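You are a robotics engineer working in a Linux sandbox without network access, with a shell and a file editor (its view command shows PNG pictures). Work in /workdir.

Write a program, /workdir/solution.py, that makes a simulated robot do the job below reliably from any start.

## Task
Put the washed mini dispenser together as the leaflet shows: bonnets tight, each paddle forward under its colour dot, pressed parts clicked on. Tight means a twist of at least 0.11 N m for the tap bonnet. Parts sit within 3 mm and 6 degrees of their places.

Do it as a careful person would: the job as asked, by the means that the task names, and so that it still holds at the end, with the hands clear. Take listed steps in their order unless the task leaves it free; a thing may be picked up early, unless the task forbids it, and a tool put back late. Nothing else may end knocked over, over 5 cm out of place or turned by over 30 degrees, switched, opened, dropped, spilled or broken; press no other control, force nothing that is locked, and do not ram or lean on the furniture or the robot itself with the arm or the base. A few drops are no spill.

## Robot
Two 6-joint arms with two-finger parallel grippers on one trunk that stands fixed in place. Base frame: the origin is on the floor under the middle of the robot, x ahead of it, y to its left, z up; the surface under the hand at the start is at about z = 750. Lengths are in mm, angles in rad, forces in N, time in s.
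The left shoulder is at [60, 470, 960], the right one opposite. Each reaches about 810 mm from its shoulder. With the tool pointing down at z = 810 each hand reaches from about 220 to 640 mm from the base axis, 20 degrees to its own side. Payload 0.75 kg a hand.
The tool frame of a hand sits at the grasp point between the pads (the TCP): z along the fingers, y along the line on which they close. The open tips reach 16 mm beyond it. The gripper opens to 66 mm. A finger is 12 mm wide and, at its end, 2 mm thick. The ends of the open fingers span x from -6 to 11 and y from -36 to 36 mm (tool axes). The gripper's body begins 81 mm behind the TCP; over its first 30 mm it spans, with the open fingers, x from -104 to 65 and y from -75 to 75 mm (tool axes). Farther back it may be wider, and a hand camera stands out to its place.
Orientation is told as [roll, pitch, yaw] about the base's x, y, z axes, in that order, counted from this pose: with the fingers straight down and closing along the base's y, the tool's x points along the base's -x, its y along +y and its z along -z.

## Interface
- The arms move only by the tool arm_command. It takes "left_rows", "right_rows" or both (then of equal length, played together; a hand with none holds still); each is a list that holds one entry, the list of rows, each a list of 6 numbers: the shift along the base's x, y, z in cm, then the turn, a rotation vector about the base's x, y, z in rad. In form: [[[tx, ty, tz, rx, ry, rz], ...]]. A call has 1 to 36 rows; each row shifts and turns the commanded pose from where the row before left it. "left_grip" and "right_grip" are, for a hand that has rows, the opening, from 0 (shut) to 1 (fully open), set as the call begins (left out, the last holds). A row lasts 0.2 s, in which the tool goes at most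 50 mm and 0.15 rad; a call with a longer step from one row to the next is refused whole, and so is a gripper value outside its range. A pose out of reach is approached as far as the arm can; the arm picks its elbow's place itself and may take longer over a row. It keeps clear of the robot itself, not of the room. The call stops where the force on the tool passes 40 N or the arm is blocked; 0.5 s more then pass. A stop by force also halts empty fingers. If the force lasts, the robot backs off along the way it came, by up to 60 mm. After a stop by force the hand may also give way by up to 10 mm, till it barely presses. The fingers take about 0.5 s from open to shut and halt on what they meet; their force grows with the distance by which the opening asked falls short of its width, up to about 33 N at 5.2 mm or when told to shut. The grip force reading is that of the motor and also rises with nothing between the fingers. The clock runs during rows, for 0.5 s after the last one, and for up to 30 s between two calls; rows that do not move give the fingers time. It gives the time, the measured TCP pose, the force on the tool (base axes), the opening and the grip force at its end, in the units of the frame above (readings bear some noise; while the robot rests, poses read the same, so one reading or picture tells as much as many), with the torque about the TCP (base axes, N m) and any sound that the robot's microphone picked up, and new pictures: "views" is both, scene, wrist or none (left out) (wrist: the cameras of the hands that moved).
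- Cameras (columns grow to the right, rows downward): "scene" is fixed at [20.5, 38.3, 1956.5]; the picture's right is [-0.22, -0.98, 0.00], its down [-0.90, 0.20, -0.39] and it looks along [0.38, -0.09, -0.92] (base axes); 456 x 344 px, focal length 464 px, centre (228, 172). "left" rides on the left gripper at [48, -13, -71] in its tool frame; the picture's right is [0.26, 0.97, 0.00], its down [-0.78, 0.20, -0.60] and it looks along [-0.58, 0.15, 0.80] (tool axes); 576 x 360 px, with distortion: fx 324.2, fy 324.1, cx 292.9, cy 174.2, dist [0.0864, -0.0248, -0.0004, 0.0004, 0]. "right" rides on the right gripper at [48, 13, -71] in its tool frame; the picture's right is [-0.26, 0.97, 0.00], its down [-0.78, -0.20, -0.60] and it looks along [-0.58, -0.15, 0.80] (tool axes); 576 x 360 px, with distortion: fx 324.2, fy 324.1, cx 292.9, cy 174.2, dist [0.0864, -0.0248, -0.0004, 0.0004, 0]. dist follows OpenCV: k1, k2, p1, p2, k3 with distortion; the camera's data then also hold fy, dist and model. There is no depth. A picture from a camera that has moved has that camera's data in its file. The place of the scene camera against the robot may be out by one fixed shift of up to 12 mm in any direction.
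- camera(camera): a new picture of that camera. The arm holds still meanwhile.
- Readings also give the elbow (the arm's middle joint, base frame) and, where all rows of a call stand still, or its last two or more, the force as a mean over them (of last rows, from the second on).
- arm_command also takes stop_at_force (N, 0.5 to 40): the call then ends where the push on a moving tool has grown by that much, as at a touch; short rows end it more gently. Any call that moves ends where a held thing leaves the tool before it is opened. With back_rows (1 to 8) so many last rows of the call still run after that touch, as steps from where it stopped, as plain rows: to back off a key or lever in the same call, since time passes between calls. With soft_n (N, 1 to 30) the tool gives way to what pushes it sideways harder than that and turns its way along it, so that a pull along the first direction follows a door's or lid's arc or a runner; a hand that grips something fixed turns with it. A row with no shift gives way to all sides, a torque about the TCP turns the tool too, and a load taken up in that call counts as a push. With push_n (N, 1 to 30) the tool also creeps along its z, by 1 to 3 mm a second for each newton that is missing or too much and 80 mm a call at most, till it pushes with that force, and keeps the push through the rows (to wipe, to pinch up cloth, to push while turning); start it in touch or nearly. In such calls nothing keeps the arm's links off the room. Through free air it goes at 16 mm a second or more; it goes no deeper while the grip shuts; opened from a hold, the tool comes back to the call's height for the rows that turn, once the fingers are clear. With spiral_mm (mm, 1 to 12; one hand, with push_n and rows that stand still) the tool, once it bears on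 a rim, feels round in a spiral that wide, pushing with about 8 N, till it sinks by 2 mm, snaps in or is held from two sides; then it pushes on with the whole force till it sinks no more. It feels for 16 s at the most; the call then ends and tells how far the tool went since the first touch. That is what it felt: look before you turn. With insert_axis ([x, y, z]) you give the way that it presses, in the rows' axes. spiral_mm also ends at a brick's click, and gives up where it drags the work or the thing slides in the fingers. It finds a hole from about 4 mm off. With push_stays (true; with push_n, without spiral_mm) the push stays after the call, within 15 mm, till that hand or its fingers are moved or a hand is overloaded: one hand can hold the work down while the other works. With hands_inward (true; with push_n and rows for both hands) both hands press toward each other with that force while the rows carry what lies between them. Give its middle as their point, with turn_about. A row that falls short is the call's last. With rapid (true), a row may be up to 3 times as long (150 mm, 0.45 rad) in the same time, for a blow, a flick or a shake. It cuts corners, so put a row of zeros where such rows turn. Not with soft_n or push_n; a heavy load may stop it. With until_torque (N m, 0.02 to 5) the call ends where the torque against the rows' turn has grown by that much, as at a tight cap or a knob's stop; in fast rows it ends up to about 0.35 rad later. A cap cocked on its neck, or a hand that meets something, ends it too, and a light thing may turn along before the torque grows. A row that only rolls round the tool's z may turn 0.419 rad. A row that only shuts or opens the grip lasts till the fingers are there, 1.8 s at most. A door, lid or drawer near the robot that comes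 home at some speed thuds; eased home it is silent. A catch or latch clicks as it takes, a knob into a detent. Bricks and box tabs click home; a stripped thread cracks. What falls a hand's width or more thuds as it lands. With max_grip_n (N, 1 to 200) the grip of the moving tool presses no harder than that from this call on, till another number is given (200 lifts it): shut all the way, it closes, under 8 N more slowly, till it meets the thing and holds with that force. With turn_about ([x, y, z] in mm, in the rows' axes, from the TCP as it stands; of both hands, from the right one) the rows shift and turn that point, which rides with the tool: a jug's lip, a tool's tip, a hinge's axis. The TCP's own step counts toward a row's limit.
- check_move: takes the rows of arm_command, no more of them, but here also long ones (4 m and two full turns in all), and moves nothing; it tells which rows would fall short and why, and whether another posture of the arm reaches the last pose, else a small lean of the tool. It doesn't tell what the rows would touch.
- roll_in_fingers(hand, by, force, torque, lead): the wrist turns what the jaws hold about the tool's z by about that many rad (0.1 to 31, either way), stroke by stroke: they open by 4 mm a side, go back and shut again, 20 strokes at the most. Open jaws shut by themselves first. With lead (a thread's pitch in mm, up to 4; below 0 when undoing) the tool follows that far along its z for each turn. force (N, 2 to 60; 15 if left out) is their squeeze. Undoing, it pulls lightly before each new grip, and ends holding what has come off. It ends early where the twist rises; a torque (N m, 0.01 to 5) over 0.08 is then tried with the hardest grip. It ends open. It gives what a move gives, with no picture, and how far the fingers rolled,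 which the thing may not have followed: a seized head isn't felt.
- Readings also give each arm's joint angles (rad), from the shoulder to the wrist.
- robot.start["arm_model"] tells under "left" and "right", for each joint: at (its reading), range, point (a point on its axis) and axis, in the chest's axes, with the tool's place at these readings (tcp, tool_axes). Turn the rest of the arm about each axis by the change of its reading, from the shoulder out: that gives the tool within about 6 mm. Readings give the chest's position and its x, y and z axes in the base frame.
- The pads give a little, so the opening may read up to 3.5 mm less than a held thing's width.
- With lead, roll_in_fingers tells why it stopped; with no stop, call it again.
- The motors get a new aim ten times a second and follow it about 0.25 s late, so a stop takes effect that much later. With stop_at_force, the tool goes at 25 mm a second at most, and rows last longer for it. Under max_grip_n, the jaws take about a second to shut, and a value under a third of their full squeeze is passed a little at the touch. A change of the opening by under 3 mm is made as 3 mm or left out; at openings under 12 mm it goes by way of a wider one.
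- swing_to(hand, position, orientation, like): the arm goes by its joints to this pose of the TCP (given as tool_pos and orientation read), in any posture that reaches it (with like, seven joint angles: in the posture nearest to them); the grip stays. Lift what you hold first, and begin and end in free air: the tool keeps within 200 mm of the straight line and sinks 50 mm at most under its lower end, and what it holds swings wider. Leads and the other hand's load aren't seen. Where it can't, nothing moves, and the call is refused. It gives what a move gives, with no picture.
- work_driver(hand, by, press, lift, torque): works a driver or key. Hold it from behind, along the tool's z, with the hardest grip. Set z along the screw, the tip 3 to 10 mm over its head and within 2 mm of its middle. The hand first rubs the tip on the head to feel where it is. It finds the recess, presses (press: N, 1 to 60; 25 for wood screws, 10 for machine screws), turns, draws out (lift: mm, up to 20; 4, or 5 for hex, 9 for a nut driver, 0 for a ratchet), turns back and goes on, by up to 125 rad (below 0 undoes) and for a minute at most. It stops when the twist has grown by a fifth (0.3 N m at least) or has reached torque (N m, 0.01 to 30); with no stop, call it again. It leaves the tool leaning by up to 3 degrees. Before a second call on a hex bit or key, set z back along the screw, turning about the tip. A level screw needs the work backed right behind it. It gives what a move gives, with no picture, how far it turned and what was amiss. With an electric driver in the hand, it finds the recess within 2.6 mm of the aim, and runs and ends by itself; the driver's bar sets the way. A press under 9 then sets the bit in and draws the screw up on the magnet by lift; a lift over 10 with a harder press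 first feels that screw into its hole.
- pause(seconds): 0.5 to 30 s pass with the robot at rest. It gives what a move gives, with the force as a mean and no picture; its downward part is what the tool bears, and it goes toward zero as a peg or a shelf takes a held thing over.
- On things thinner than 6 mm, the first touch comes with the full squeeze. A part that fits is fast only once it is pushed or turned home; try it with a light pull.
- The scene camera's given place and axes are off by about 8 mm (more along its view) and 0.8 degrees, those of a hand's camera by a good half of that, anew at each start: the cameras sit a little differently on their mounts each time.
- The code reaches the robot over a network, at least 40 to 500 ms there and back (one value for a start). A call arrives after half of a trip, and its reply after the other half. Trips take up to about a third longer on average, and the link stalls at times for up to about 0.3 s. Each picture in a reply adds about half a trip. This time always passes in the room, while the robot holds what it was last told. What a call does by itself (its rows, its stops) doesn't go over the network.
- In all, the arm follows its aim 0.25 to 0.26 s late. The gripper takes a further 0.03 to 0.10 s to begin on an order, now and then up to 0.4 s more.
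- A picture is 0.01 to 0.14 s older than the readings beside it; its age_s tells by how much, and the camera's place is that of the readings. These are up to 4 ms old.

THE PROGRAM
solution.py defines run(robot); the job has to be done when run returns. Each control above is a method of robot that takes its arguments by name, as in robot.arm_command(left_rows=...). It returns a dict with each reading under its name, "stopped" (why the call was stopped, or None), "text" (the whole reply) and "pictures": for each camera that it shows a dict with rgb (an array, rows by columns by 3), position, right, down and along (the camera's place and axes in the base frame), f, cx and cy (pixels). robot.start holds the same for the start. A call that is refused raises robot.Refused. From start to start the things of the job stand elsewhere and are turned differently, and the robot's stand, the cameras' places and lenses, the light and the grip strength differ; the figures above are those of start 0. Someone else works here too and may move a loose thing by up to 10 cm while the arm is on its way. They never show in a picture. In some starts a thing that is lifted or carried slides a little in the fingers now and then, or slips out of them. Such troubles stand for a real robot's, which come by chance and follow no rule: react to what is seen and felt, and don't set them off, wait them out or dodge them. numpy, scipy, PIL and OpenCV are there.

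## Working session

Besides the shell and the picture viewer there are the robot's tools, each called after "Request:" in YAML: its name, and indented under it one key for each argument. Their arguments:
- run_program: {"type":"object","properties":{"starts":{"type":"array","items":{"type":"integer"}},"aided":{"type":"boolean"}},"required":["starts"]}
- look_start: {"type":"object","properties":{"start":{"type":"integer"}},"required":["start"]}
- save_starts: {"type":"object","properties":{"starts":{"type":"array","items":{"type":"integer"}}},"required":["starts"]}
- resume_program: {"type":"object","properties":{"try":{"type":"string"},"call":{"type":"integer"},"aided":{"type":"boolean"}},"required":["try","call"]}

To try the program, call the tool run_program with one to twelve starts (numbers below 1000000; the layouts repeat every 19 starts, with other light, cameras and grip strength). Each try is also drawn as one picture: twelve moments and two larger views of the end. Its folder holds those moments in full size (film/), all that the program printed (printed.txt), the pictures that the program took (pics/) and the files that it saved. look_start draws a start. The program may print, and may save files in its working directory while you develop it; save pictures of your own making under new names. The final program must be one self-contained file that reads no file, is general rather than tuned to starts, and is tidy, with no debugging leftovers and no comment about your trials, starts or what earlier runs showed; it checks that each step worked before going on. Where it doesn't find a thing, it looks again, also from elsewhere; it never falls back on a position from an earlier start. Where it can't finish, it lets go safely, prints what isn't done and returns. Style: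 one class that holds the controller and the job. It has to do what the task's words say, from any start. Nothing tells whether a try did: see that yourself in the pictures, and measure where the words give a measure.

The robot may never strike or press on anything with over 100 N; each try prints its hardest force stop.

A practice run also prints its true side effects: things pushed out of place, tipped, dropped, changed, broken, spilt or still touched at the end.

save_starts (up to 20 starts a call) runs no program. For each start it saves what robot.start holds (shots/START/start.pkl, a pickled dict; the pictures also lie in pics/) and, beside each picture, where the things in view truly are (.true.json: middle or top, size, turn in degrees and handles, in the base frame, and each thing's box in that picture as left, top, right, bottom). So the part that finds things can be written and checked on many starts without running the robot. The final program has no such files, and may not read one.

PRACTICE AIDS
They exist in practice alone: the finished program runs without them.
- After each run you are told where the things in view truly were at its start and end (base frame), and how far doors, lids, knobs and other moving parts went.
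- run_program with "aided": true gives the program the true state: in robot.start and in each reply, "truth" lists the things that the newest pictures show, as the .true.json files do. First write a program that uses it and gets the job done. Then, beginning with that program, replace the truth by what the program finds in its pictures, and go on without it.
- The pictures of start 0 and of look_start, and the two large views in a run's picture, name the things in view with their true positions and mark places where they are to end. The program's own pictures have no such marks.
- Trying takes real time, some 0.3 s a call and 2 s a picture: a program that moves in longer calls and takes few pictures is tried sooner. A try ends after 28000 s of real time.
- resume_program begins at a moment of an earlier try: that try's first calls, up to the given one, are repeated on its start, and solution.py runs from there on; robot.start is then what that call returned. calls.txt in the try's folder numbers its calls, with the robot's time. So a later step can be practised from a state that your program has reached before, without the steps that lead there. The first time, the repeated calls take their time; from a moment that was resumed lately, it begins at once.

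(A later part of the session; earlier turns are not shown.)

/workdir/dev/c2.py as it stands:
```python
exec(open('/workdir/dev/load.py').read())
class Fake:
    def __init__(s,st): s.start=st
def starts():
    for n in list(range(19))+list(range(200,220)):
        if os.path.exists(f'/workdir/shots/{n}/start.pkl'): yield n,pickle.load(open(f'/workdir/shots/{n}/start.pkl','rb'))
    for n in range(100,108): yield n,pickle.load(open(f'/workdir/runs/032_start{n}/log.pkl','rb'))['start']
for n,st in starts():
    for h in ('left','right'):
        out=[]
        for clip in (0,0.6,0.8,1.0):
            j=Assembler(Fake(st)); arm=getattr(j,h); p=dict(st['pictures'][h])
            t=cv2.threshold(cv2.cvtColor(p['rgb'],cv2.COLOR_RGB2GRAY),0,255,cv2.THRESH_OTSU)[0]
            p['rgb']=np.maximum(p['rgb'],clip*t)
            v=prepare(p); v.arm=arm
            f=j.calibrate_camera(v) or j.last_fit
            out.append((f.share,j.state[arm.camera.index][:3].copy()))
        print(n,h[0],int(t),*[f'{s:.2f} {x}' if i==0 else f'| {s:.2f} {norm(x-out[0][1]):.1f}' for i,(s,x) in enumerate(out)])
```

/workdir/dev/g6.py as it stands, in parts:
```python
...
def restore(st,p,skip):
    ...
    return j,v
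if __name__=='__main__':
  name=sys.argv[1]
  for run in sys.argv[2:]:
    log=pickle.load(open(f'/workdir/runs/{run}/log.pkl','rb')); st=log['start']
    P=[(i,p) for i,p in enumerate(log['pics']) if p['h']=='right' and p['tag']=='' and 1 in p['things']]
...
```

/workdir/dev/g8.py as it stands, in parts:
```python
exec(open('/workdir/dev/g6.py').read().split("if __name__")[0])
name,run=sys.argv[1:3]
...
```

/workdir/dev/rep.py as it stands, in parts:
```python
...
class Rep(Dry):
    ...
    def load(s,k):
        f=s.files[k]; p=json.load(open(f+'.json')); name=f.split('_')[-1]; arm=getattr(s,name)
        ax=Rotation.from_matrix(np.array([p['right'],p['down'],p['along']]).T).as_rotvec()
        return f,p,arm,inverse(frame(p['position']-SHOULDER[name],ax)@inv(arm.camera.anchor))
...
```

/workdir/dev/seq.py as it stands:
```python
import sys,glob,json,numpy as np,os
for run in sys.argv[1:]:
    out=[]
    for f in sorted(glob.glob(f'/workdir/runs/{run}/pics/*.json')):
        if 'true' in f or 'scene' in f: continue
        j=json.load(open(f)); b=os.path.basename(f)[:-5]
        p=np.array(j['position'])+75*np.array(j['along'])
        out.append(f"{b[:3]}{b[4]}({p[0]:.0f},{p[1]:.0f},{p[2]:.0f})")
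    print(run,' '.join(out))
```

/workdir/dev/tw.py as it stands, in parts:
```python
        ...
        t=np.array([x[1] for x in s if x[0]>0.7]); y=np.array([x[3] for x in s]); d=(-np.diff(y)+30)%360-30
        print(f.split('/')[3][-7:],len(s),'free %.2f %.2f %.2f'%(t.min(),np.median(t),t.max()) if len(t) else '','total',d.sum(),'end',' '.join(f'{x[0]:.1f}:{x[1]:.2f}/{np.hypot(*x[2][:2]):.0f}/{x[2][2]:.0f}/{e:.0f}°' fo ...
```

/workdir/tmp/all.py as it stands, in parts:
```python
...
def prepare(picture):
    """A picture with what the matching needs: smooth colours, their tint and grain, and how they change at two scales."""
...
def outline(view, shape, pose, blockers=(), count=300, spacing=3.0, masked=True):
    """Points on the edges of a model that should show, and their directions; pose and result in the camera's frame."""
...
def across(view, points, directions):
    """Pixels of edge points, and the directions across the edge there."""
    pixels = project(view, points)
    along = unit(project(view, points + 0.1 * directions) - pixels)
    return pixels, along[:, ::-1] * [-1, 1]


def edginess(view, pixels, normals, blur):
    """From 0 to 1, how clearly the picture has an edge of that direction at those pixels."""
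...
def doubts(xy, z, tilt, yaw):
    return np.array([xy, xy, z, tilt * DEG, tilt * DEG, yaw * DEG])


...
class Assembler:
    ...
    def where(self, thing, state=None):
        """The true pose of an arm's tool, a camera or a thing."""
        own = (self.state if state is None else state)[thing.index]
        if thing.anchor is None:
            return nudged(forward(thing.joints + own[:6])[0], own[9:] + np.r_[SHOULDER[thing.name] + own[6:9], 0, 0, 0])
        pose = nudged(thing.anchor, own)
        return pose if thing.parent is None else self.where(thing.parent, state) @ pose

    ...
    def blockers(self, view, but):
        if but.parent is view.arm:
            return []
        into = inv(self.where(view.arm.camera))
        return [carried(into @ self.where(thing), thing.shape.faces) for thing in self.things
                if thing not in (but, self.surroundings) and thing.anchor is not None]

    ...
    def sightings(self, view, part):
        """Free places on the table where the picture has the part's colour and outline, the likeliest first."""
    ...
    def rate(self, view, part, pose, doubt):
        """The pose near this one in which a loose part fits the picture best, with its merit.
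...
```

```bash
cd /workdir && cat > dev/r5.py <<'EOF'
# edge strength of true and false sightings in logged survey pictures
exec(open('/workdir/dev/g6.py').read().split("if __name__")[0])
def strength(v,j,part,pose):
    P,D=outline(v,part.shape,inv(j.where(v.arm.camera))@pose,j.blockers(v,part))
    if len(P)<5: return 0,0
    px,n=across(v,P,D); e=edginess(v,px,n,1.2); return e.mean(),(e>.15).mean()
out=[]
for run in sys.argv[2:]:
    log=pickle.load(open(run+'/log.pkl','rb')); st=log['start']
    P=[(i,p) for i,p in enumerate(log['pics']) if p['tag']=='' and 1 in p['things'] and p['tool'][2,3]<960]
    final={}
    for p in log['pics']:
        if p['tag']=='' or not final or p['tag']=='baffle': final={**final,**p['things']} if p['tag']=='' else {**p['things'],**final}
    for h in ('right','left'):
      W=[p for p in log['pics'] if p['h']==h and p['tag']=='' and p['tool'][2,3]>960][2:]
      white=np.mean([np.median(v.tint[v.smooth[..., 1] > np.median(v.smooth[..., 1])],axis=0) for v in [prepare(p['pic']) for p in W[:3]]],0)
      for i,p in [x for x in P if x[1]['h']==h][:3]:
        for name in ('bonnet','spring','spike','plunger','filter'):
            j,v=restore(st,p,[name]); v.arm.white=white; parts=[q for q in j.parts if q.name==name]; part=parts[0]
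            for pose in j.sightings(v,part):
                r=j.rate(v,part,pose,doubts(4,1.5,2,.1))
                if r.merit>.6:
                    d=min([norm(final[q.number][:2,3]-r.pose[:2,3]) for q in parts if q.number in final]+[99])
                    print(run[5:],i,name,'TRUE' if d<8 else 'false','%.2f'%r.merit,'%.2f %.2f'%strength(v,j,part,r.pose),r.pose[:3,3].round(),'noise %.3f'%np.median(v.grain),flush=True)
EOF
ls -d runs/03[367]_* | wc -l; (timeout 200 python3 dev/r5.py x runs/036_* > tmp/fp1.txt 2>&1 &); timeout 200 python3 dev/r5.py x runs/037_* > tmp/fp2.txt 2>&1; cat tmp/fp1.txt tmp/fp2.txt | awk '{print $1}' | uniq | wc -l; for n in bonnet spring spike plunger filter; do echo $n true lowest; grep -h "$n TRUE" tmp/fp?.txt | awk '$5>=0.7' | sort -k6,6n | head -4; echo false; grep -h "$n false" tmp/fp?.txt | sort -k5,5nr | head -6; done; tail -2 tmp/fp1.txt
```

```text
24
24
bonnet true lowest
037_start162 13 bonnet TRUE 0.88 0.67 1.00 [ 359. -277.  755.] noise 0.008
037_start162 13 bonnet TRUE 0.90 0.68 1.00 [ 359. -277.  754.] noise 0.008
037_start165 12 bonnet TRUE 0.98 0.68 1.00 [ 408. -426.  754.] noise 0.012
037_start165 12 bonnet TRUE 0.98 0.68 1.00 [ 408. -426.  754.] noise 0.012
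false
036_start140 11 bonnet false 0.72 0.17 0.41 [ 494. -281.  754.] noise 0.029
037_start161 13 bonnet false 0.71 0.20 0.41 [ 551. -456.  753.] noise 0.023
037_start161 11 bonnet false 0.69 0.18 0.37 [ 423. -387.  754.] noise 0.030
036_start140 11 bonnet false 0.66 0.28 0.52 [ 421. -359.  754.] noise 0.029
036_start151 17 bonnet false 0.65 0.23 0.49 [429. 191. 754.] noise 0.017
037_start157 13 bonnet false 0.64 0.28 0.55 [ 587. -458.  754.] noise 0.009
spring true lowest
036_start137 12 spring TRUE 0.71 0.16 0.37 [ 464. -370.  754.] noise 0.025
037_start158 12 spring TRUE 1.00 0.24 0.52 [ 549. -249.  754.] noise 0.025
036_start151 12 spring TRUE 0.84 0.30 0.64 [ 491. -268.  754.] noise 0.015
036_start148 12 spring TRUE 0.92 0.31 0.71 [ 437. -352.  754.] noise 0.018
false
036_start140 11 spring false 0.73 0.18 0.38 [ 501. -261.  754.] noise 0.029
037_start161 11 spring false 0.71 0.19 0.37 [ 499. -297.  754.] noise 0.030
037_start154 11 spring false 0.63 0.19 0.43 [ 502. -365.  753.] noise 0.012
036_start143 11 spring false 0.62 0.35 0.56 [ 493. -206.  754.] noise 0.016
036_start144 11 spring false 0.62 0.25 0.42 [ 506. -310.  753.] noise 0.029
spike true lowest
036_start140 19 spike TRUE 0.82 0.51 0.86 [365. 347. 754.] noise 0.009
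036_start140 19 spike TRUE 0.82 0.52 0.86 [365. 346. 754.] noise 0.009
036_start143 18 spike TRUE 0.87 0.52 0.90 [347. 398. 753.] noise 0.014
036_start143 18 spike TRUE 0.88 0.52 0.90 [347. 398. 753.] noise 0.014
false
037_start161 11 spike false 0.65 0.21 0.50 [ 579. -258.  754.] noise 0.030
036_start133 18 spike false 0.63 0.30 0.64 [407. 153. 754.] noise 0.009
037_start157 12 spike false 0.63 0.19 0.43 [ 600. -471.  754.] noise 0.010
036_start144 18 spike false 0.61 0.15 0.38 [204. 137. 750.] noise 0.023
plunger true lowest
036_start136 12 plunger TRUE 0.92 0.49 0.75 [ 358. -172.  753.] noise 0.015
036_start136 12 plunger TRUE 0.92 0.49 0.77 [ 358. -172.  754.] noise 0.015
037_start162 12 plunger TRUE 0.90 0.49 0.80 [ 356. -171.  754.] noise 0.010
037_start162 12 plunger TRUE 0.90 0.49 0.80 [ 356. -172.  755.] noise 0.010
false
filter true lowest
036_start149 19 filter TRUE 1.00 0.62 1.00 [391. 309. 753.] noise 0.014
037_start165 19 filter TRUE 0.96 0.62 0.94 [443. 240. 754.] noise 0.013
036_start140 19 filter TRUE 0.87 0.63 1.00 [437. 321. 754.] noise 0.009
036_start149 19 filter TRUE 0.98 0.63 1.00 [390. 309. 754.] noise 0.014
false
036_start151 13 plunger TRUE 0.98 0.62 0.91 [ 346. -258.  753.] noise 0.013
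036_start151 17 bonnet false 0.65 0.23 0.49 [429. 191. 754.] noise 0.017
```

```bash
cd /workdir && python3 dev/seq.py 041_start313; grep -v 'arm_command$' runs/041_start313/calls.txt runs/041_start318/calls.txt | head
```

```text
041_start313 000l(284,23,1069) 000r(314,-340,1176) 003l(293,448,1092) 005r(294,-450,1092) 009r(271,-64,1136) 012r(382,-165,1110) 015r(272,-97,1007) 018r(344,-172,1042) 020r(329,-107,1048) 023r(416,-390,927) 027r(287,-370,927) 030r(285,-463,928) 032r(227,-377,926) 037l(339,28,1092) 039l(269,-31,1004) 042l(347,27,1050) 045l(302,229,927) 048l(329,326,925) 050l(433,345,924) 053l(533,311,853) 059l(532,310,844) 068l(286,-11,845) 072r(270,-20,847) 081r(274,-17,833) 084r(494,-103,994) 087r(496,-102,972) 099r(493,-104,995) 110r(495,-105,994) 114l(348,163,843) 121l(346,165,829) 129l(288,-11,833) 133r(264,-16,831) 140r(272,-13,823) 142r(493,-106,1020) 146r(494,-105,1001) 155r(490,-108,1018) 158l(339,297,849) 165l(338,298,839) 173l(301,-10,841) 178r(278,-22,842) 185r(287,-17,833) 187r(490,-105,1037) 190r(493,-105,1018) 205r(491,-107,1036) 209l(442,281,840) 216l(442,282,829) 223l(304,-11,832) 227r(274,-11,829) 234r(285,-9,820) 237r(548,-182,1052) 240r(550,-182,1035) 253r(546,-185,1056) 255r(495,-372,839) 262r(495,-373,825) 265r(317,-95,831) 268r(318,-95,813) 275r(319,-96,830) 281r(294,-93,805) 283r(424,-371,844) 290r(421,-372,831) 299r(312,-39,811) 303r(255,-28,820) 310r(268,-30,813) 312r(344,-94,832) 315r(343,-95,816) 324r(335,-96,840) 326r(244,-163,969) 328r(389,-167,1118) 335r(290,-96,805) 338r(360,-261,869) 344r(359,-260,855) 346r(371,-50,1012) 349r(370,-48,994) 358r(371,-48,1008) 361r(296,-264,870) 367r(296,-263,855) 369r(368,-147,1013) 372r(369,-144,994) 385r(373,-142,1008) 387r(302,-296,836) 393r(299,-306,822) 395r(367,-55,1016) 398r(369,-53,999) 408r(370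,-55,1000) 410r(363,-311,837) 417r(361,-311,824) 419r(366,-147,1016) 422r(369,-144,1000) 433r(371,-141,1003) 436r(369,-362,836) 442r(368,-363,829) 446r(365,-49,999) 449r(368,-49,979) 457r(365,-50,1000) 459r(369,-48,985) 471r(370,-47,958) 481r(369,-46,957) 491r(370,-47,961) 501r(368,-48,955) 504r(369,-48,956) 509r(367,-48,954) 512r(367,-48,953) 516r(319,-379,840) 522r(311,-376,828) 524r(362,-151,997) 528r(362,-149,978) 537r(361,-150,995) 539r(367,-144,984) 550r(367,-143,964) 561r(367,-144,962) 572r(367,-145,959) 582r(367,-146,955) 585r(367,-147,955) 590r(366,-148,951) 595r(366,-148,952) 599r(357,-428,834) 606r(354,-428,824) 608r(364,-53,1017) 611r(367,-51,998) 624r(364,-51,1014) 626r(359,-488,838) 633r(358,-488,826) 635r(365,-146,1016) 638r(366,-145,999) 651r(364,-143,1015) 653r(241,-163,968) 655r(385,-169,1117)
```

```bash
cd /workdir && wc -l src/*.py && cat src/a_geo.py src/b_mod.py
```

```text
  174 src/a_geo.py
  182 src/b_mod.py
  169 src/c_vis.py
  190 src/d_est.py
  256 src/e_mov.py
  202 src/f_fnd.py
  244 src/g_hnd.py
  308 src/h_job.py
 1725 total
"""Puts the washed mini dispenser together as its leaflet shows.

Lengths are in mm, angles in rad, forces in N. A pose is a 4 x 4 matrix; a step between two poses is a shift
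and a rotation vector. The hand cameras match the outlines of simple models of all things. One Kalman filter
holds where the things are, how they sit in the fingers, and how far the arms and cameras are from their readings.
"""
from itertools import product
from types import SimpleNamespace as Record

import cv2
import numpy as np
from numpy.linalg import inv, norm
from scipy.sparse.csgraph import dijkstra
from scipy.spatial import cKDTree
from scipy.spatial.transform import Rotation

DEG = np.pi / 180
UP = np.array([0.0, 0.0, 1.0])
TABLE = 750.0
TRAY_FLOOR = 754.0


# ---------------------------------------------------------------- poses and kinematics

SHOULDER = {"left": np.array([60.0, 470.0, 960.0]), "right": np.array([60.0, -470.0, 960.0])}
UPPER_ARM, ELBOW_SET, FOREARM, HAND = np.hypot(60, 300), np.arctan2(60, 300), 300.0, 200.0
JOINT_LOW = np.array([-2.9, -1.7, 0.42, -2.9, 0.3, -2.95])
JOINT_HIGH = np.array([2.9, 1.17, 2.9, 2.9, 2.15, 2.95])
WORK_LOW, WORK_HIGH = np.array([[-2.8, -1.6, 0.53, -0.95, 0.42, -2.6], [2.8, 1.15, 2.8, 0.95, 2.13, 2.6]])  # for fine work
BENT = 0.65  # an elbow that is bent less than this is too near to its stretched posture for free moves
SLIP = np.array([2.5, 3.5, 5, 3, 3.5, 3.5]) * 1e-3  # how unevenly each joint follows its command
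AIM_DOUBT = np.array([2, 2, 2, 0.006, 0.006, 0.004])
FINE = [1, 0, 4]  # the three joints that shift the tool by a few centimetres most evenly
STIFFNESS = np.array([145, 235, 300, 80, 150, 60]) * 1e3  # N mm for each rad


def frame(position=(0, 0, 0), turn=(0, 0, 0)):
    pose = np.eye(4)
    pose[:3, :3], pose[:3, 3] = cv2.Rodrigues(np.array(turn, float))[0], position
    return pose


def spun(angle):
    return frame(turn=(0, 0, angle))


def raised(pose, height):
    return frame((0, 0, height)) @ pose


def nudged(pose, step):
    """The pose shifted, and turned about its own origin."""
    result = frame(pose[:3, 3] + step[:3], step[3:])
    result[:3, :3] = result[:3, :3] @ pose[:3, :3]
    return result


def step_to(start, end):
    return np.r_[end[:3, 3] - start[:3, 3], Rotation.from_matrix(end[:3, :3] @ start[:3, :3].T).as_rotvec()]


def carried(pose, points):
    return np.asarray(points, float) @ pose[..., :3, :3].swapaxes(-1, -2) + (
        pose[:3, 3] if pose.ndim == 2 else pose[:, None, :3, 3])


def unit(vectors):
    return vectors / (norm(vectors, axis=-1, keepdims=True) + 1e-12)


def heading(vector):
    return np.arctan2(vector[1], vector[0])


def slopes(function, at, step=1e-5):
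    """Jacobian by differences."""
    value = function(at)
    return np.stack([(function(at + change) - value) / step for change in np.eye(len(at)) * step], -1)


def forward(joints):
    """Tool poses and elbows, from the shoulder, for one row of joint angles or many."""
    q = np.atleast_2d(joints)
    elbow = Rotation.from_euler("ZY", np.c_[q[:, 0], q[:, 1] + ELBOW_SET]).apply(UPPER_ARM * UP)
    forearm = Rotation.from_euler("ZY", np.c_[q[:, 0], q[:, 1] + q[:, 2]])
    tool = np.tile(np.eye(4), (len(q), 1, 1))
    tool[:, :3, :3] = (forearm * Rotation.from_euler("ZYZ", q[:, 3:])).as_matrix()
    tool[:, :3, 3] = elbow + forearm.apply(FOREARM * UP) + HAND * tool[:, :3, 2]
    return (tool, elbow) if np.ndim(joints) == 2 else (tool[0], elbow[0])


def inverse(tools):
    """Joint angles, elbow up, for one tool pose or many; a stretched arm where they are out of reach."""
    tool = np.reshape(tools, (-1, 4, 4))
    x, y, z = (tool[:, :3, 3] - HAND * tool[:, :3, 2]).T
    bend = np.arccos(np.clip((x * x + y * y + z * z - UPPER_ARM ** 2 - FOREARM ** 2) / (2 * UPPER_ARM * FOREARM), -1, 1))
    lean = np.arctan2(np.hypot(x, y), z) - np.arctan2(FOREARM * np.sin(bend), UPPER_ARM + FOREARM * np.cos(bend))
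    forearm = Rotation.from_euler("ZY", np.c_[np.arctan2(y, x), lean + bend]).as_matrix()
    w = forearm.swapaxes(1, 2) @ tool[:, :3, :3]
    q = np.c_[np.arctan2(y, x), lean - ELBOW_SET, bend + ELBOW_SET, np.arctan2(w[:, 1, 2], w[:, 0, 2]),
              np.arccos(np.clip(w[:, 2, 2], -1, 1)), np.arctan2(w[:, 2, 1], -w[:, 2, 0])]
    return q if np.ndim(tools) == 3 else q[0]


def command(joints, trend=0.0):
    """The command that brings the joints to these angles against their weight and, turning that way, their friction."""
    fore = FOREARM * np.sin(joints[1] + joints[2])
    reach = UPPER_ARM * np.sin(joints[1] + ELBOW_SET) + fore
    sag = [0, 0.057 * reach - 3, 0.02 * fore, 0, 10 * np.sin(joints[1] + joints[2] + joints[4]), 0]
    return joints + (trend * np.array([2.6, 4.4 + 0.033 * reach, 7.8, 2.2, 3.5, 2.2]) - sag) / 1000


def tool_axes(azimuth, lean):
    """Fingers down, but leaning so that they point a little toward the azimuth; the camera trails behind."""
    return spun(azimuth) @ frame(turn=(0, np.pi - lean, 0))


# ---------------------------------------------------------------- models

def ring(radius, z, long=0.0, wide=0.0, sides=32):
    """A level circle, or a rectangle with round corners whose straight parts span +-long and +-wide."""
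    angle = (np.arange(sides) + 0.5) * 2 * np.pi / sides
    c, s = np.cos(angle), np.sin(angle)
    radius = max(radius, 0.02) * (1 + (np.pi / sides) ** 2 / 3)
    return np.c_[radius * c + long * np.sign(c), radius * s + wide * np.sign(s), np.full(sides, float(z))]


def loft(rings, pose=np.eye(4), marks=None, contour=True):
    """The skin over a run of rings: from the bottom outward, up the outside, and in again at the top.

    marks numbers the rings that show as edges (by default, those where the skin bends sharply); contour tells
    whether the solid's outline shows, too.
    """
    here = carried(pose, rings)
    along = np.roll(here, -1, 1)
    normal = unit(np.cross(along[1:] - here[:-1], here[1:] - along[:-1]))
    faces = np.concatenate([np.stack([here[:-1], along[:-1], along[1:]], 2),
                            np.stack([here[:-1], along[1:], here[1:]], 2)]).reshape(-1, 3, 3)
    rounds = np.stack([here[1:-1], along[1:-1], normal[1:], normal[:-1]], 2)
    seams = np.stack([here[:-1], here[1:], np.roll(normal, 1, 1), normal], 2)
    edges = np.concatenate([rounds, seams]).reshape(-1, 4, 3)
    sharp = (edges[:, 2] * edges[:, 3]).sum(1) < 0.8
    if marks is not None:
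        sharp = np.isin(np.arange(len(edges)) // here.shape[1] + 1, marks)
    keep = (sharp | contour) & (norm(edges[:, 1] - edges[:, 0], axis=1) > 0.05)
    area = norm(np.cross(faces[:, 1] - faces[:, 0], faces[:, 2] - faces[:, 0]), axis=1)
    return Record(faces=faces[area > 0.1], edges=edges[keep], sharp=sharp[keep])


def lathe(profile, at=(0, 0, 0), turn=(0, 0, 0), sides=32, **shown):
    """A solid of revolution, or a rounded box, from the arguments of its rings."""
    return loft([ring(*row, sides=sides) for row in profile], frame(at, turn), **shown)


def block(low, high, **shown):
    (x, y, z), middle = np.subtract(high, low) / 2, np.add(high, low) / 2
    return lathe([(0, -z), (0, -z, x, y), (0, z, x, y), (0, z)], middle, sides=4, **shown)


def surface(faces, spacing):
    """Points all over these triangles, about this far apart."""
    area = norm(np.cross(faces[:, 1] - faces[:, 0], faces[:, 2] - faces[:, 0]), axis=1) / 2
    random, count = np.random.default_rng(0), int(8 * area.sum() / spacing ** 2)
    points = np.einsum("ni,nij->nj", random.dirichlet([1, 1, 1], count),
                       faces[random.choice(len(faces), count, p=area / area.sum())])
    points = np.vstack([faces.reshape(-1, 3), points])
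    return points[np.unique(np.round(points / spacing), axis=0, return_index=True)[1]]


def model(*solids, spacing=3.0):
    shape = Record(**{key: np.concatenate([vars(solid)[key] for solid in solids]) for key in vars(solids[0])})
    shape.points = surface(shape.faces, spacing)
    shape.low, shape.high = shape.points.min(0), shape.points.max(0)
    return shape


def finger(width, side, grown=0.0):
    """One finger in the tool's frame, with the jaws this far apart."""
    tip = np.array([[-1, 0, 15.7], [8.8, 0, 15.7], [8.8, 2.1, 15.7], [-1, 2.1, 15.7]])
    root = np.array([[-29, 7.6, -62], [20, 7.6, -62], [24.5, 35.5, -62], [-29, 35.5, -62]])
    back = root - [0, 0, 19]
    rings = np.array([np.tile(back.mean(0), (4, 1)), back, root, tip, np.tile(tip.mean(0), (4, 1))])
    rings = (rings + grown * np.array([[-1, -1, 1], [1, -1, 1], [1, 1, 1], [-1, 1, 1]]) + [0, width / 2, 0]) * [1, side, 1]
    return loft(rings[:, ::side])


def finger_edges(width):
    """The edges of the fingers that stand out against the room, as a model."""
    lines = np.array([[[-1.5, 0.14, 14.3], [-17, 4.36, -28.6]], [[0.5, 0, 15.7], [7.3, 0, 15.7]],
                      [[9.1, 2.7, 14.3], [14.9, 15.1, -14.6]]]) + [0, width / 2, 0]
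    lines = np.concatenate([lines, lines * [1, -1, 1]])
    edges = np.concatenate([lines, np.tile([0.0, 0.0, -1.0], (6, 2, 1))], 1)
    return Record(faces=np.zeros((0, 3, 3)), edges=edges, sharp=np.ones(6, bool))


FACING = (0, -np.pi / 2, 0)  # turns a solid's axis toward the front of the dispenser
TANK = np.array([39.5, 0.0, 229.0])
PEG = np.array([39.5, 0.0, 164.5])
BOSS = np.array([99.0, -75.7, 238.8])
TAPS = {"red": np.array([-90.8, 48.15, 167.9]), "blue": np.array([-90.8, -48.15, 167.9])}
DOTS = {colour: np.array([-45.0, tap[1], 206.2]) for colour, tap in TAPS.items()}
SLAT = 10.93  # from one slat of the grille to the next
UNSEEN = {"marks": (), "contour": False}


def line(start, end, normal):
    """A lone edge that shows from one side."""
    return Record(faces=np.zeros((0, 3, 3)), edges=np.array([[start, end, normal, normal]], float), sharp=np.ones(1, bool))


def dispenser_model():
    """Its origin is on the table under its middle; x runs from its front to its back."""
    solids = [
        lathe([(0, 0), (24, 0, 60, 76), (24, 223, 60, 76), (17, 229, 61, 76), (61.8, 229), (61.8, 160), (54, 152),
               (6.2, 152), (6.2, PEG[2]), (0, PEG[2])], TANK * [1, 1, 0], sides=64, marks=(4,), contour=False),
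        lathe([(0, -9), (4.4, -9), (4.4, 0), (0, 0)], BOSS, **UNSEEN),
        block((-125.5, -83, 0), (-44, 83, 7), **UNSEEN), block((-60, -86, 0), (-44, 86, 30), **UNSEEN),
        line((-44.6, -69, 183.3), (-44.6, 69, 183.3), (-1, 0, 0))]
    for tap, dot in zip(TAPS.values(), DOTS.values()):
        side = np.sign(tap[1])
        solids += [
            lathe([(0, -52), (4.5, -52), (6, -39), (13.1, -35), (13.1, 0), (9.6, 0), (9.6, -18), (0, -18)], tap,
                  marks=(5,), contour=False),
            lathe([(13.12, -32), (13.12, -19.2), (13.12, -1)], tap, marks=(1,)),
            line((-44.6, side * 70.45, 120), (-44.6, side * 70.45, 182), (-1, 0, 0)),
            lathe([(0, 0), (15, 0), (15, 3), (9, 3), (9, 36), (0, 36)], (-44, tap[1], 142), FACING, **UNSEEN),
            lathe([(0, -0.3), (6.95, -0.3), (6.95, 0), (0, 0)], dot, FACING, marks=(2,), contour=False),
            block((-123, side * 79.7 - 3, 0), (-60, side * 79.7 + 3, 16), **UNSEEN)]
    return model(*solids, spacing=4.0)


def surroundings_model():
    """Room to keep out of, behind the trays: the leaflet and the wall, from where the dispenser first stands."""
    leaning = [[(115, y, 0), (300, y, 0), (300, y, 280), (285, y, 280)] for y in (-120, -620)]
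    return model(loft(np.array(leaning), **UNSEEN), block((235, -120, 0), (245, 620, 450), **UNSEEN), spacing=12.0)


def paddle_model():
    """The hub stands on the origin and the blade slopes down along -x."""
    half = np.array([(-8.3, 7.0), (-24.7, 13.8), (-41.7, 13.7), (-46, 10.6), (-47.9, 6.3)])
    rim = np.r_[half, half[::-1] * [1, -1]]
    top = np.c_[rim, 20.05 + 0.347 * rim[:, 0]]
    low = top - 3 * UP
    blade = np.array([np.tile(low.mean(0), (10, 1)), low, top, np.tile(top.mean(0), (10, 1))])
    return model(lathe([(0, 0.2), (8.9, 0.2), (8.9, 17.35), (6.5, 19.9), (0, 19.9)], marks=(3,)),
                 loft(blade, marks=(2,), contour=False), spacing=2.0)


def kind(shape, tint, probes, hold, width, turns=0, floor=0.0, squash=1.0, grain=1e-4):
    """A kind of part.

    tint is its colour, as the logs of red and blue over green; probes are points where that and its grain show.
    hold is the point that the fingertips pinch, and width how thick the part is there. turns tells how many times
    it looks the same in a full turn (0 for round ones), floor how high it lies over a tray, and squash how a grip
    flattens it.
    """
    edges = shape.edges * ([[1, squash, 1]] * 2 + [[squash, 1, squash]] * 2)
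    pinched = Record(**{**vars(shape), "faces": shape.faces * [1, squash, 1], "edges": edges})
    return Record(shape=shape, pinched=pinched, tint=np.array(tint), probes=np.array(probes, float),
                  hold=np.array(hold, float), width=width, turns=turns, floor=floor, grain=grain)


def upright(*heights):
    return [(0, 0, z) for z in heights]


KINDS = {
    "baffle": kind(
        model(lathe([(0, 17.4), (47.6, 17.4), (47.6, 19.8), (9, 19.8), (9, 34), (8, 35), (0, 35)], sides=48, marks=(3, 5)),
              lathe([(0, 0), (43, 0), (43, 17.4), (0, 17.4)], **UNSEEN)),
        (-0.5, 0.42), ring(36, 20, sides=8), (0, 0, 28.5), 18.0, floor=-1.0),
    "collar": kind(
        model(lathe([(0, 0.5), (32.5, 0.5), (58, 30), (58, 39.6), (77.8, 39.6), (77.8, 41.9), (74.6, 47.1), (59.8, 47.9),
                     (56.2, 44.3), (55.3, 31), (30.9, 4.2), (9.8, 4.2), (9.8, 21.2), (0, 21.2)],
                    sides=48, marks=(7, 9, 10, 12))),
        (0, 0), np.r_[ring(67, 47, sides=8), upright(21)], (0, 0, 15), 19.6),
    "spike": kind(
        model(lathe([(0, 0.5), (13.5, 0.5), (13.5, 15.9), (12.2, 16.9), (8.55, 16.9), (8.55, 27), (7.45, 33), (4.8, 37.5),
                     (2.5, 39), (0, 39)], marks=(2, 3, 4)), spacing=2.0),
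        (0.04, -0.15), upright(8, 15, 22, 30), (0, 0, 24), 17.1),
    "filter": kind(
        model(lathe([(0, 0.2), (10, 0.2), (10, 18.5), (8.5, 19.6), (6.55, 19.9), (0, 19.9)], marks=(4,)), spacing=2.0),
        (-0.52, -0.46), ring(8, 3, sides=6), (0, 0, 14), 20.0),
    "pan": kind(
        model(lathe([(0, 1), (6, 1, 21.4, 67.6), (7.5, 3, 21.4, 67.6), (7.5, 23.6, 21.4, 67.6), (4.75, 23.6, 21.4, 67.6),
                     (4.75, 4, 21.4, 67.6), (0, 4)], sides=16, marks=(4,)),
              *[line((-23, side * 65.5, 18.5), (23, side * 65.5, 18.5), (0, -side, 0.1)) for side in (1, -1)]),
        (0, 0), ring(0, 15, 14, 58, sides=4).tolist() + upright(15), (27.5, 0, 15), 2.8, turns=2),
    "grille": kind(
        model(block((-20.2, -3.94, 0.75), (20.2, 3.94, 13.2), marks=(2,)),
              *[block((x - 1.85, -69.9, 0.45), (x + 1.85, 69.9, 3.55), marks=()) for x in (-22.35, 22.35)],
              *[block((-21.5, y - 3.11, 0.75), (21.5, y + 3.11, 3.42), marks=())
                for y in np.outer([-1, 1], 12.26 + SLAT * np.arange(6)).flat]),
        (-0.03, 0.05), ring(0, 3, 22, 50, sides=4).tolist() + upright(10), (-14, 0, 10), 7.4, turns=2, floor=8.0),
    "plunger": kind(
        model(lathe([(0, 1), (8.1, 1), (8.9, 2), (8.9, 13.5), (8.1, 14.3), (3, 14.3), (3, 51.3), (2.3, 52), (0, 52)],
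                    marks=(5,)), spacing=2.0),
        (0.11, -0.42), upright(2, 4, 6), (0, 0, 42), 6.0, squash=0.7),
    "spring": kind(
        model(lathe([(0, 1.3), (6.05, 1.3), (6.05, 16.7), (4.7, 16.7), (4.7, 2), (0, 2)], marks=()), spacing=2.0),
        (-0.07, -0.02), np.r_[ring(4, 4, sides=4), ring(4, 13, sides=4)], (0, 0, 13), 13.0, grain=0.09),
    "bonnet": kind(
        model(lathe([(0, 0.4), (16.5, 0.4), (16.5, 24.7), (15.3, 26), (3.8, 26), (3.8, 10), (0, 10)],
                    marks=(2, 4)), spacing=2.0),
        (0, 0), np.r_[ring(10, 26, sides=4), upright(5)], (0, 0, 17), 33.0),
    **{colour + " paddle": kind(
        paddle_model(), tint, [(0, 0, 15), (-20, 0, 13), (-40, 7, 7), (-40, -7, 7)], (0, 0, 13.5), 17.8, turns=1)
       for colour, tint in (("red", (0.8, 0.09)), ("blue", (-0.36, 0.52)))},
}

PINCH = np.array([3.5, 0.0, 13.0])  # where the fingertips meet a part, in the tool's frame
HUB = np.array([3.0, 0.0, 13.0])  # the same for a part that they turn
HEEL, TOE = np.array([7.0, 0.0, 15.7]), np.array([-1.0, 0.0, 15.7])  # where shut, leaning fingers press down and ahead
THREAD, PITCH = 6.0, 2.0  # how far a bonnet goes down its thread, and how far in a turn
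STROKE_STEP = 8 * DEG
TIGHT = 0.14  # N m; the twist of a tight bonnet, with a margin
ASKEW = 4.5 * DEG  # how far a fitted part may be turned from its seat
PUSHES = (6, 13, 18, 22, 26, 30)
SQUEEZE = {"spring": 8, "bonnet": 26}
LEANS = np.array([0, 8, 15, 21, 25, 28, 31, 34, 38, 45]) * DEG

# The share of their outline that has to show of parts that show much of it in a false pose, too
LEAST = {"grille": 0.7, "red paddle": 0.75, "blue paddle": 0.75}
# How much less a match may move the parts whose outlines can't tell every way to move
LEEWAY = {"spring": 0.25, "pan": np.array([0.8, 0.6, 0.5, 0.7, 0.25, 0.5])}
# How a later touch may shift a fitted part
PLAY = {"pan": 5 * np.eye(6)[0], "red paddle": 0.3 * np.eye(6)[5], "blue paddle": 0.3 * np.eye(6)[5]}

# Views of the dispenser (spot, distance, slope, swing), and spots round it where its parts lie
VIEWS = {"right": [((-30, 0, 200), 250, 55, 15), ((-70, 0, 170), 220, 30, -45), ((-70, 0, 170), 220, 45, 15),
                   ((-70, 0, 150), 230, 60, -30)],
         "left": [((-30, 0, 200), 280, 40, 0), ((-70, 0, 170), 240, 30, 35), ((-70, 0, 170), 250, 50, -10)]}
OVERVIEWS = [((-80, 0, 90), 270, 35, -20), ((-10, 0, 200), 260, 55, 10)]
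SPOTS = {"right": [(20, -290, 10), (-110, -260, 10), (-110, -380, 10), (-170, -260, 10), (-110, -220, 10), (50, -380, 10),
                   (50, -220, 10), (-30, -260, 10), (10, -380, 10), (-170, -60, 0), (-170, 50, 0), (-60, -480, 0)],
         "left": [(-100, 270, 10), (-60, 390, 10), (50, 420, 10), (50, 270, 10), (-130, 400, 10), (-30, 260, 10),
                  (-140, 340, 10), (50, 220, 10), (120, 330, 10), (-30, 500, 0), (-30, 180, 0), (-180, 200, 0)]}
TRAYS = model(block((-200, 143, 0), (110, 450, 12)), block((-205, -440, 0), (105, -128, 12)), spacing=6.0).points
TANK_REACH = 640.0  # how far from its shoulder the hand can work down in the tank


def opening(part):
    """How wide the fingers go down round a part."""
    return max(part.kind.width + 15, 24)


def hand_points(width):
    """Points on the fingers and on the rest of the hand, in the tool's frame."""
    fingers = FINGER_POINTS + [0, width / 2, 0]
    return np.vstack([fingers, fingers * [1, -1, 1], PALM_POINTS])


FINGER_POINTS = np.vstack([surface(finger(0, 1).faces, 7.0), [p for p in surface(finger(0, 1).faces, 3.0) if p[2] > -8]])
PALM_POINTS = model(block((-20, -75, -108), (28, 75, -81)), block((-104, -25, -140), (-20, 25, -84)),
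                    block((-35, -28, -215), (25, 28, -108)), spacing=10.0).points
CAMERA_POINTS = model(block((-8, -8, -17), (8, 8, 0)), spacing=6.0).points
```

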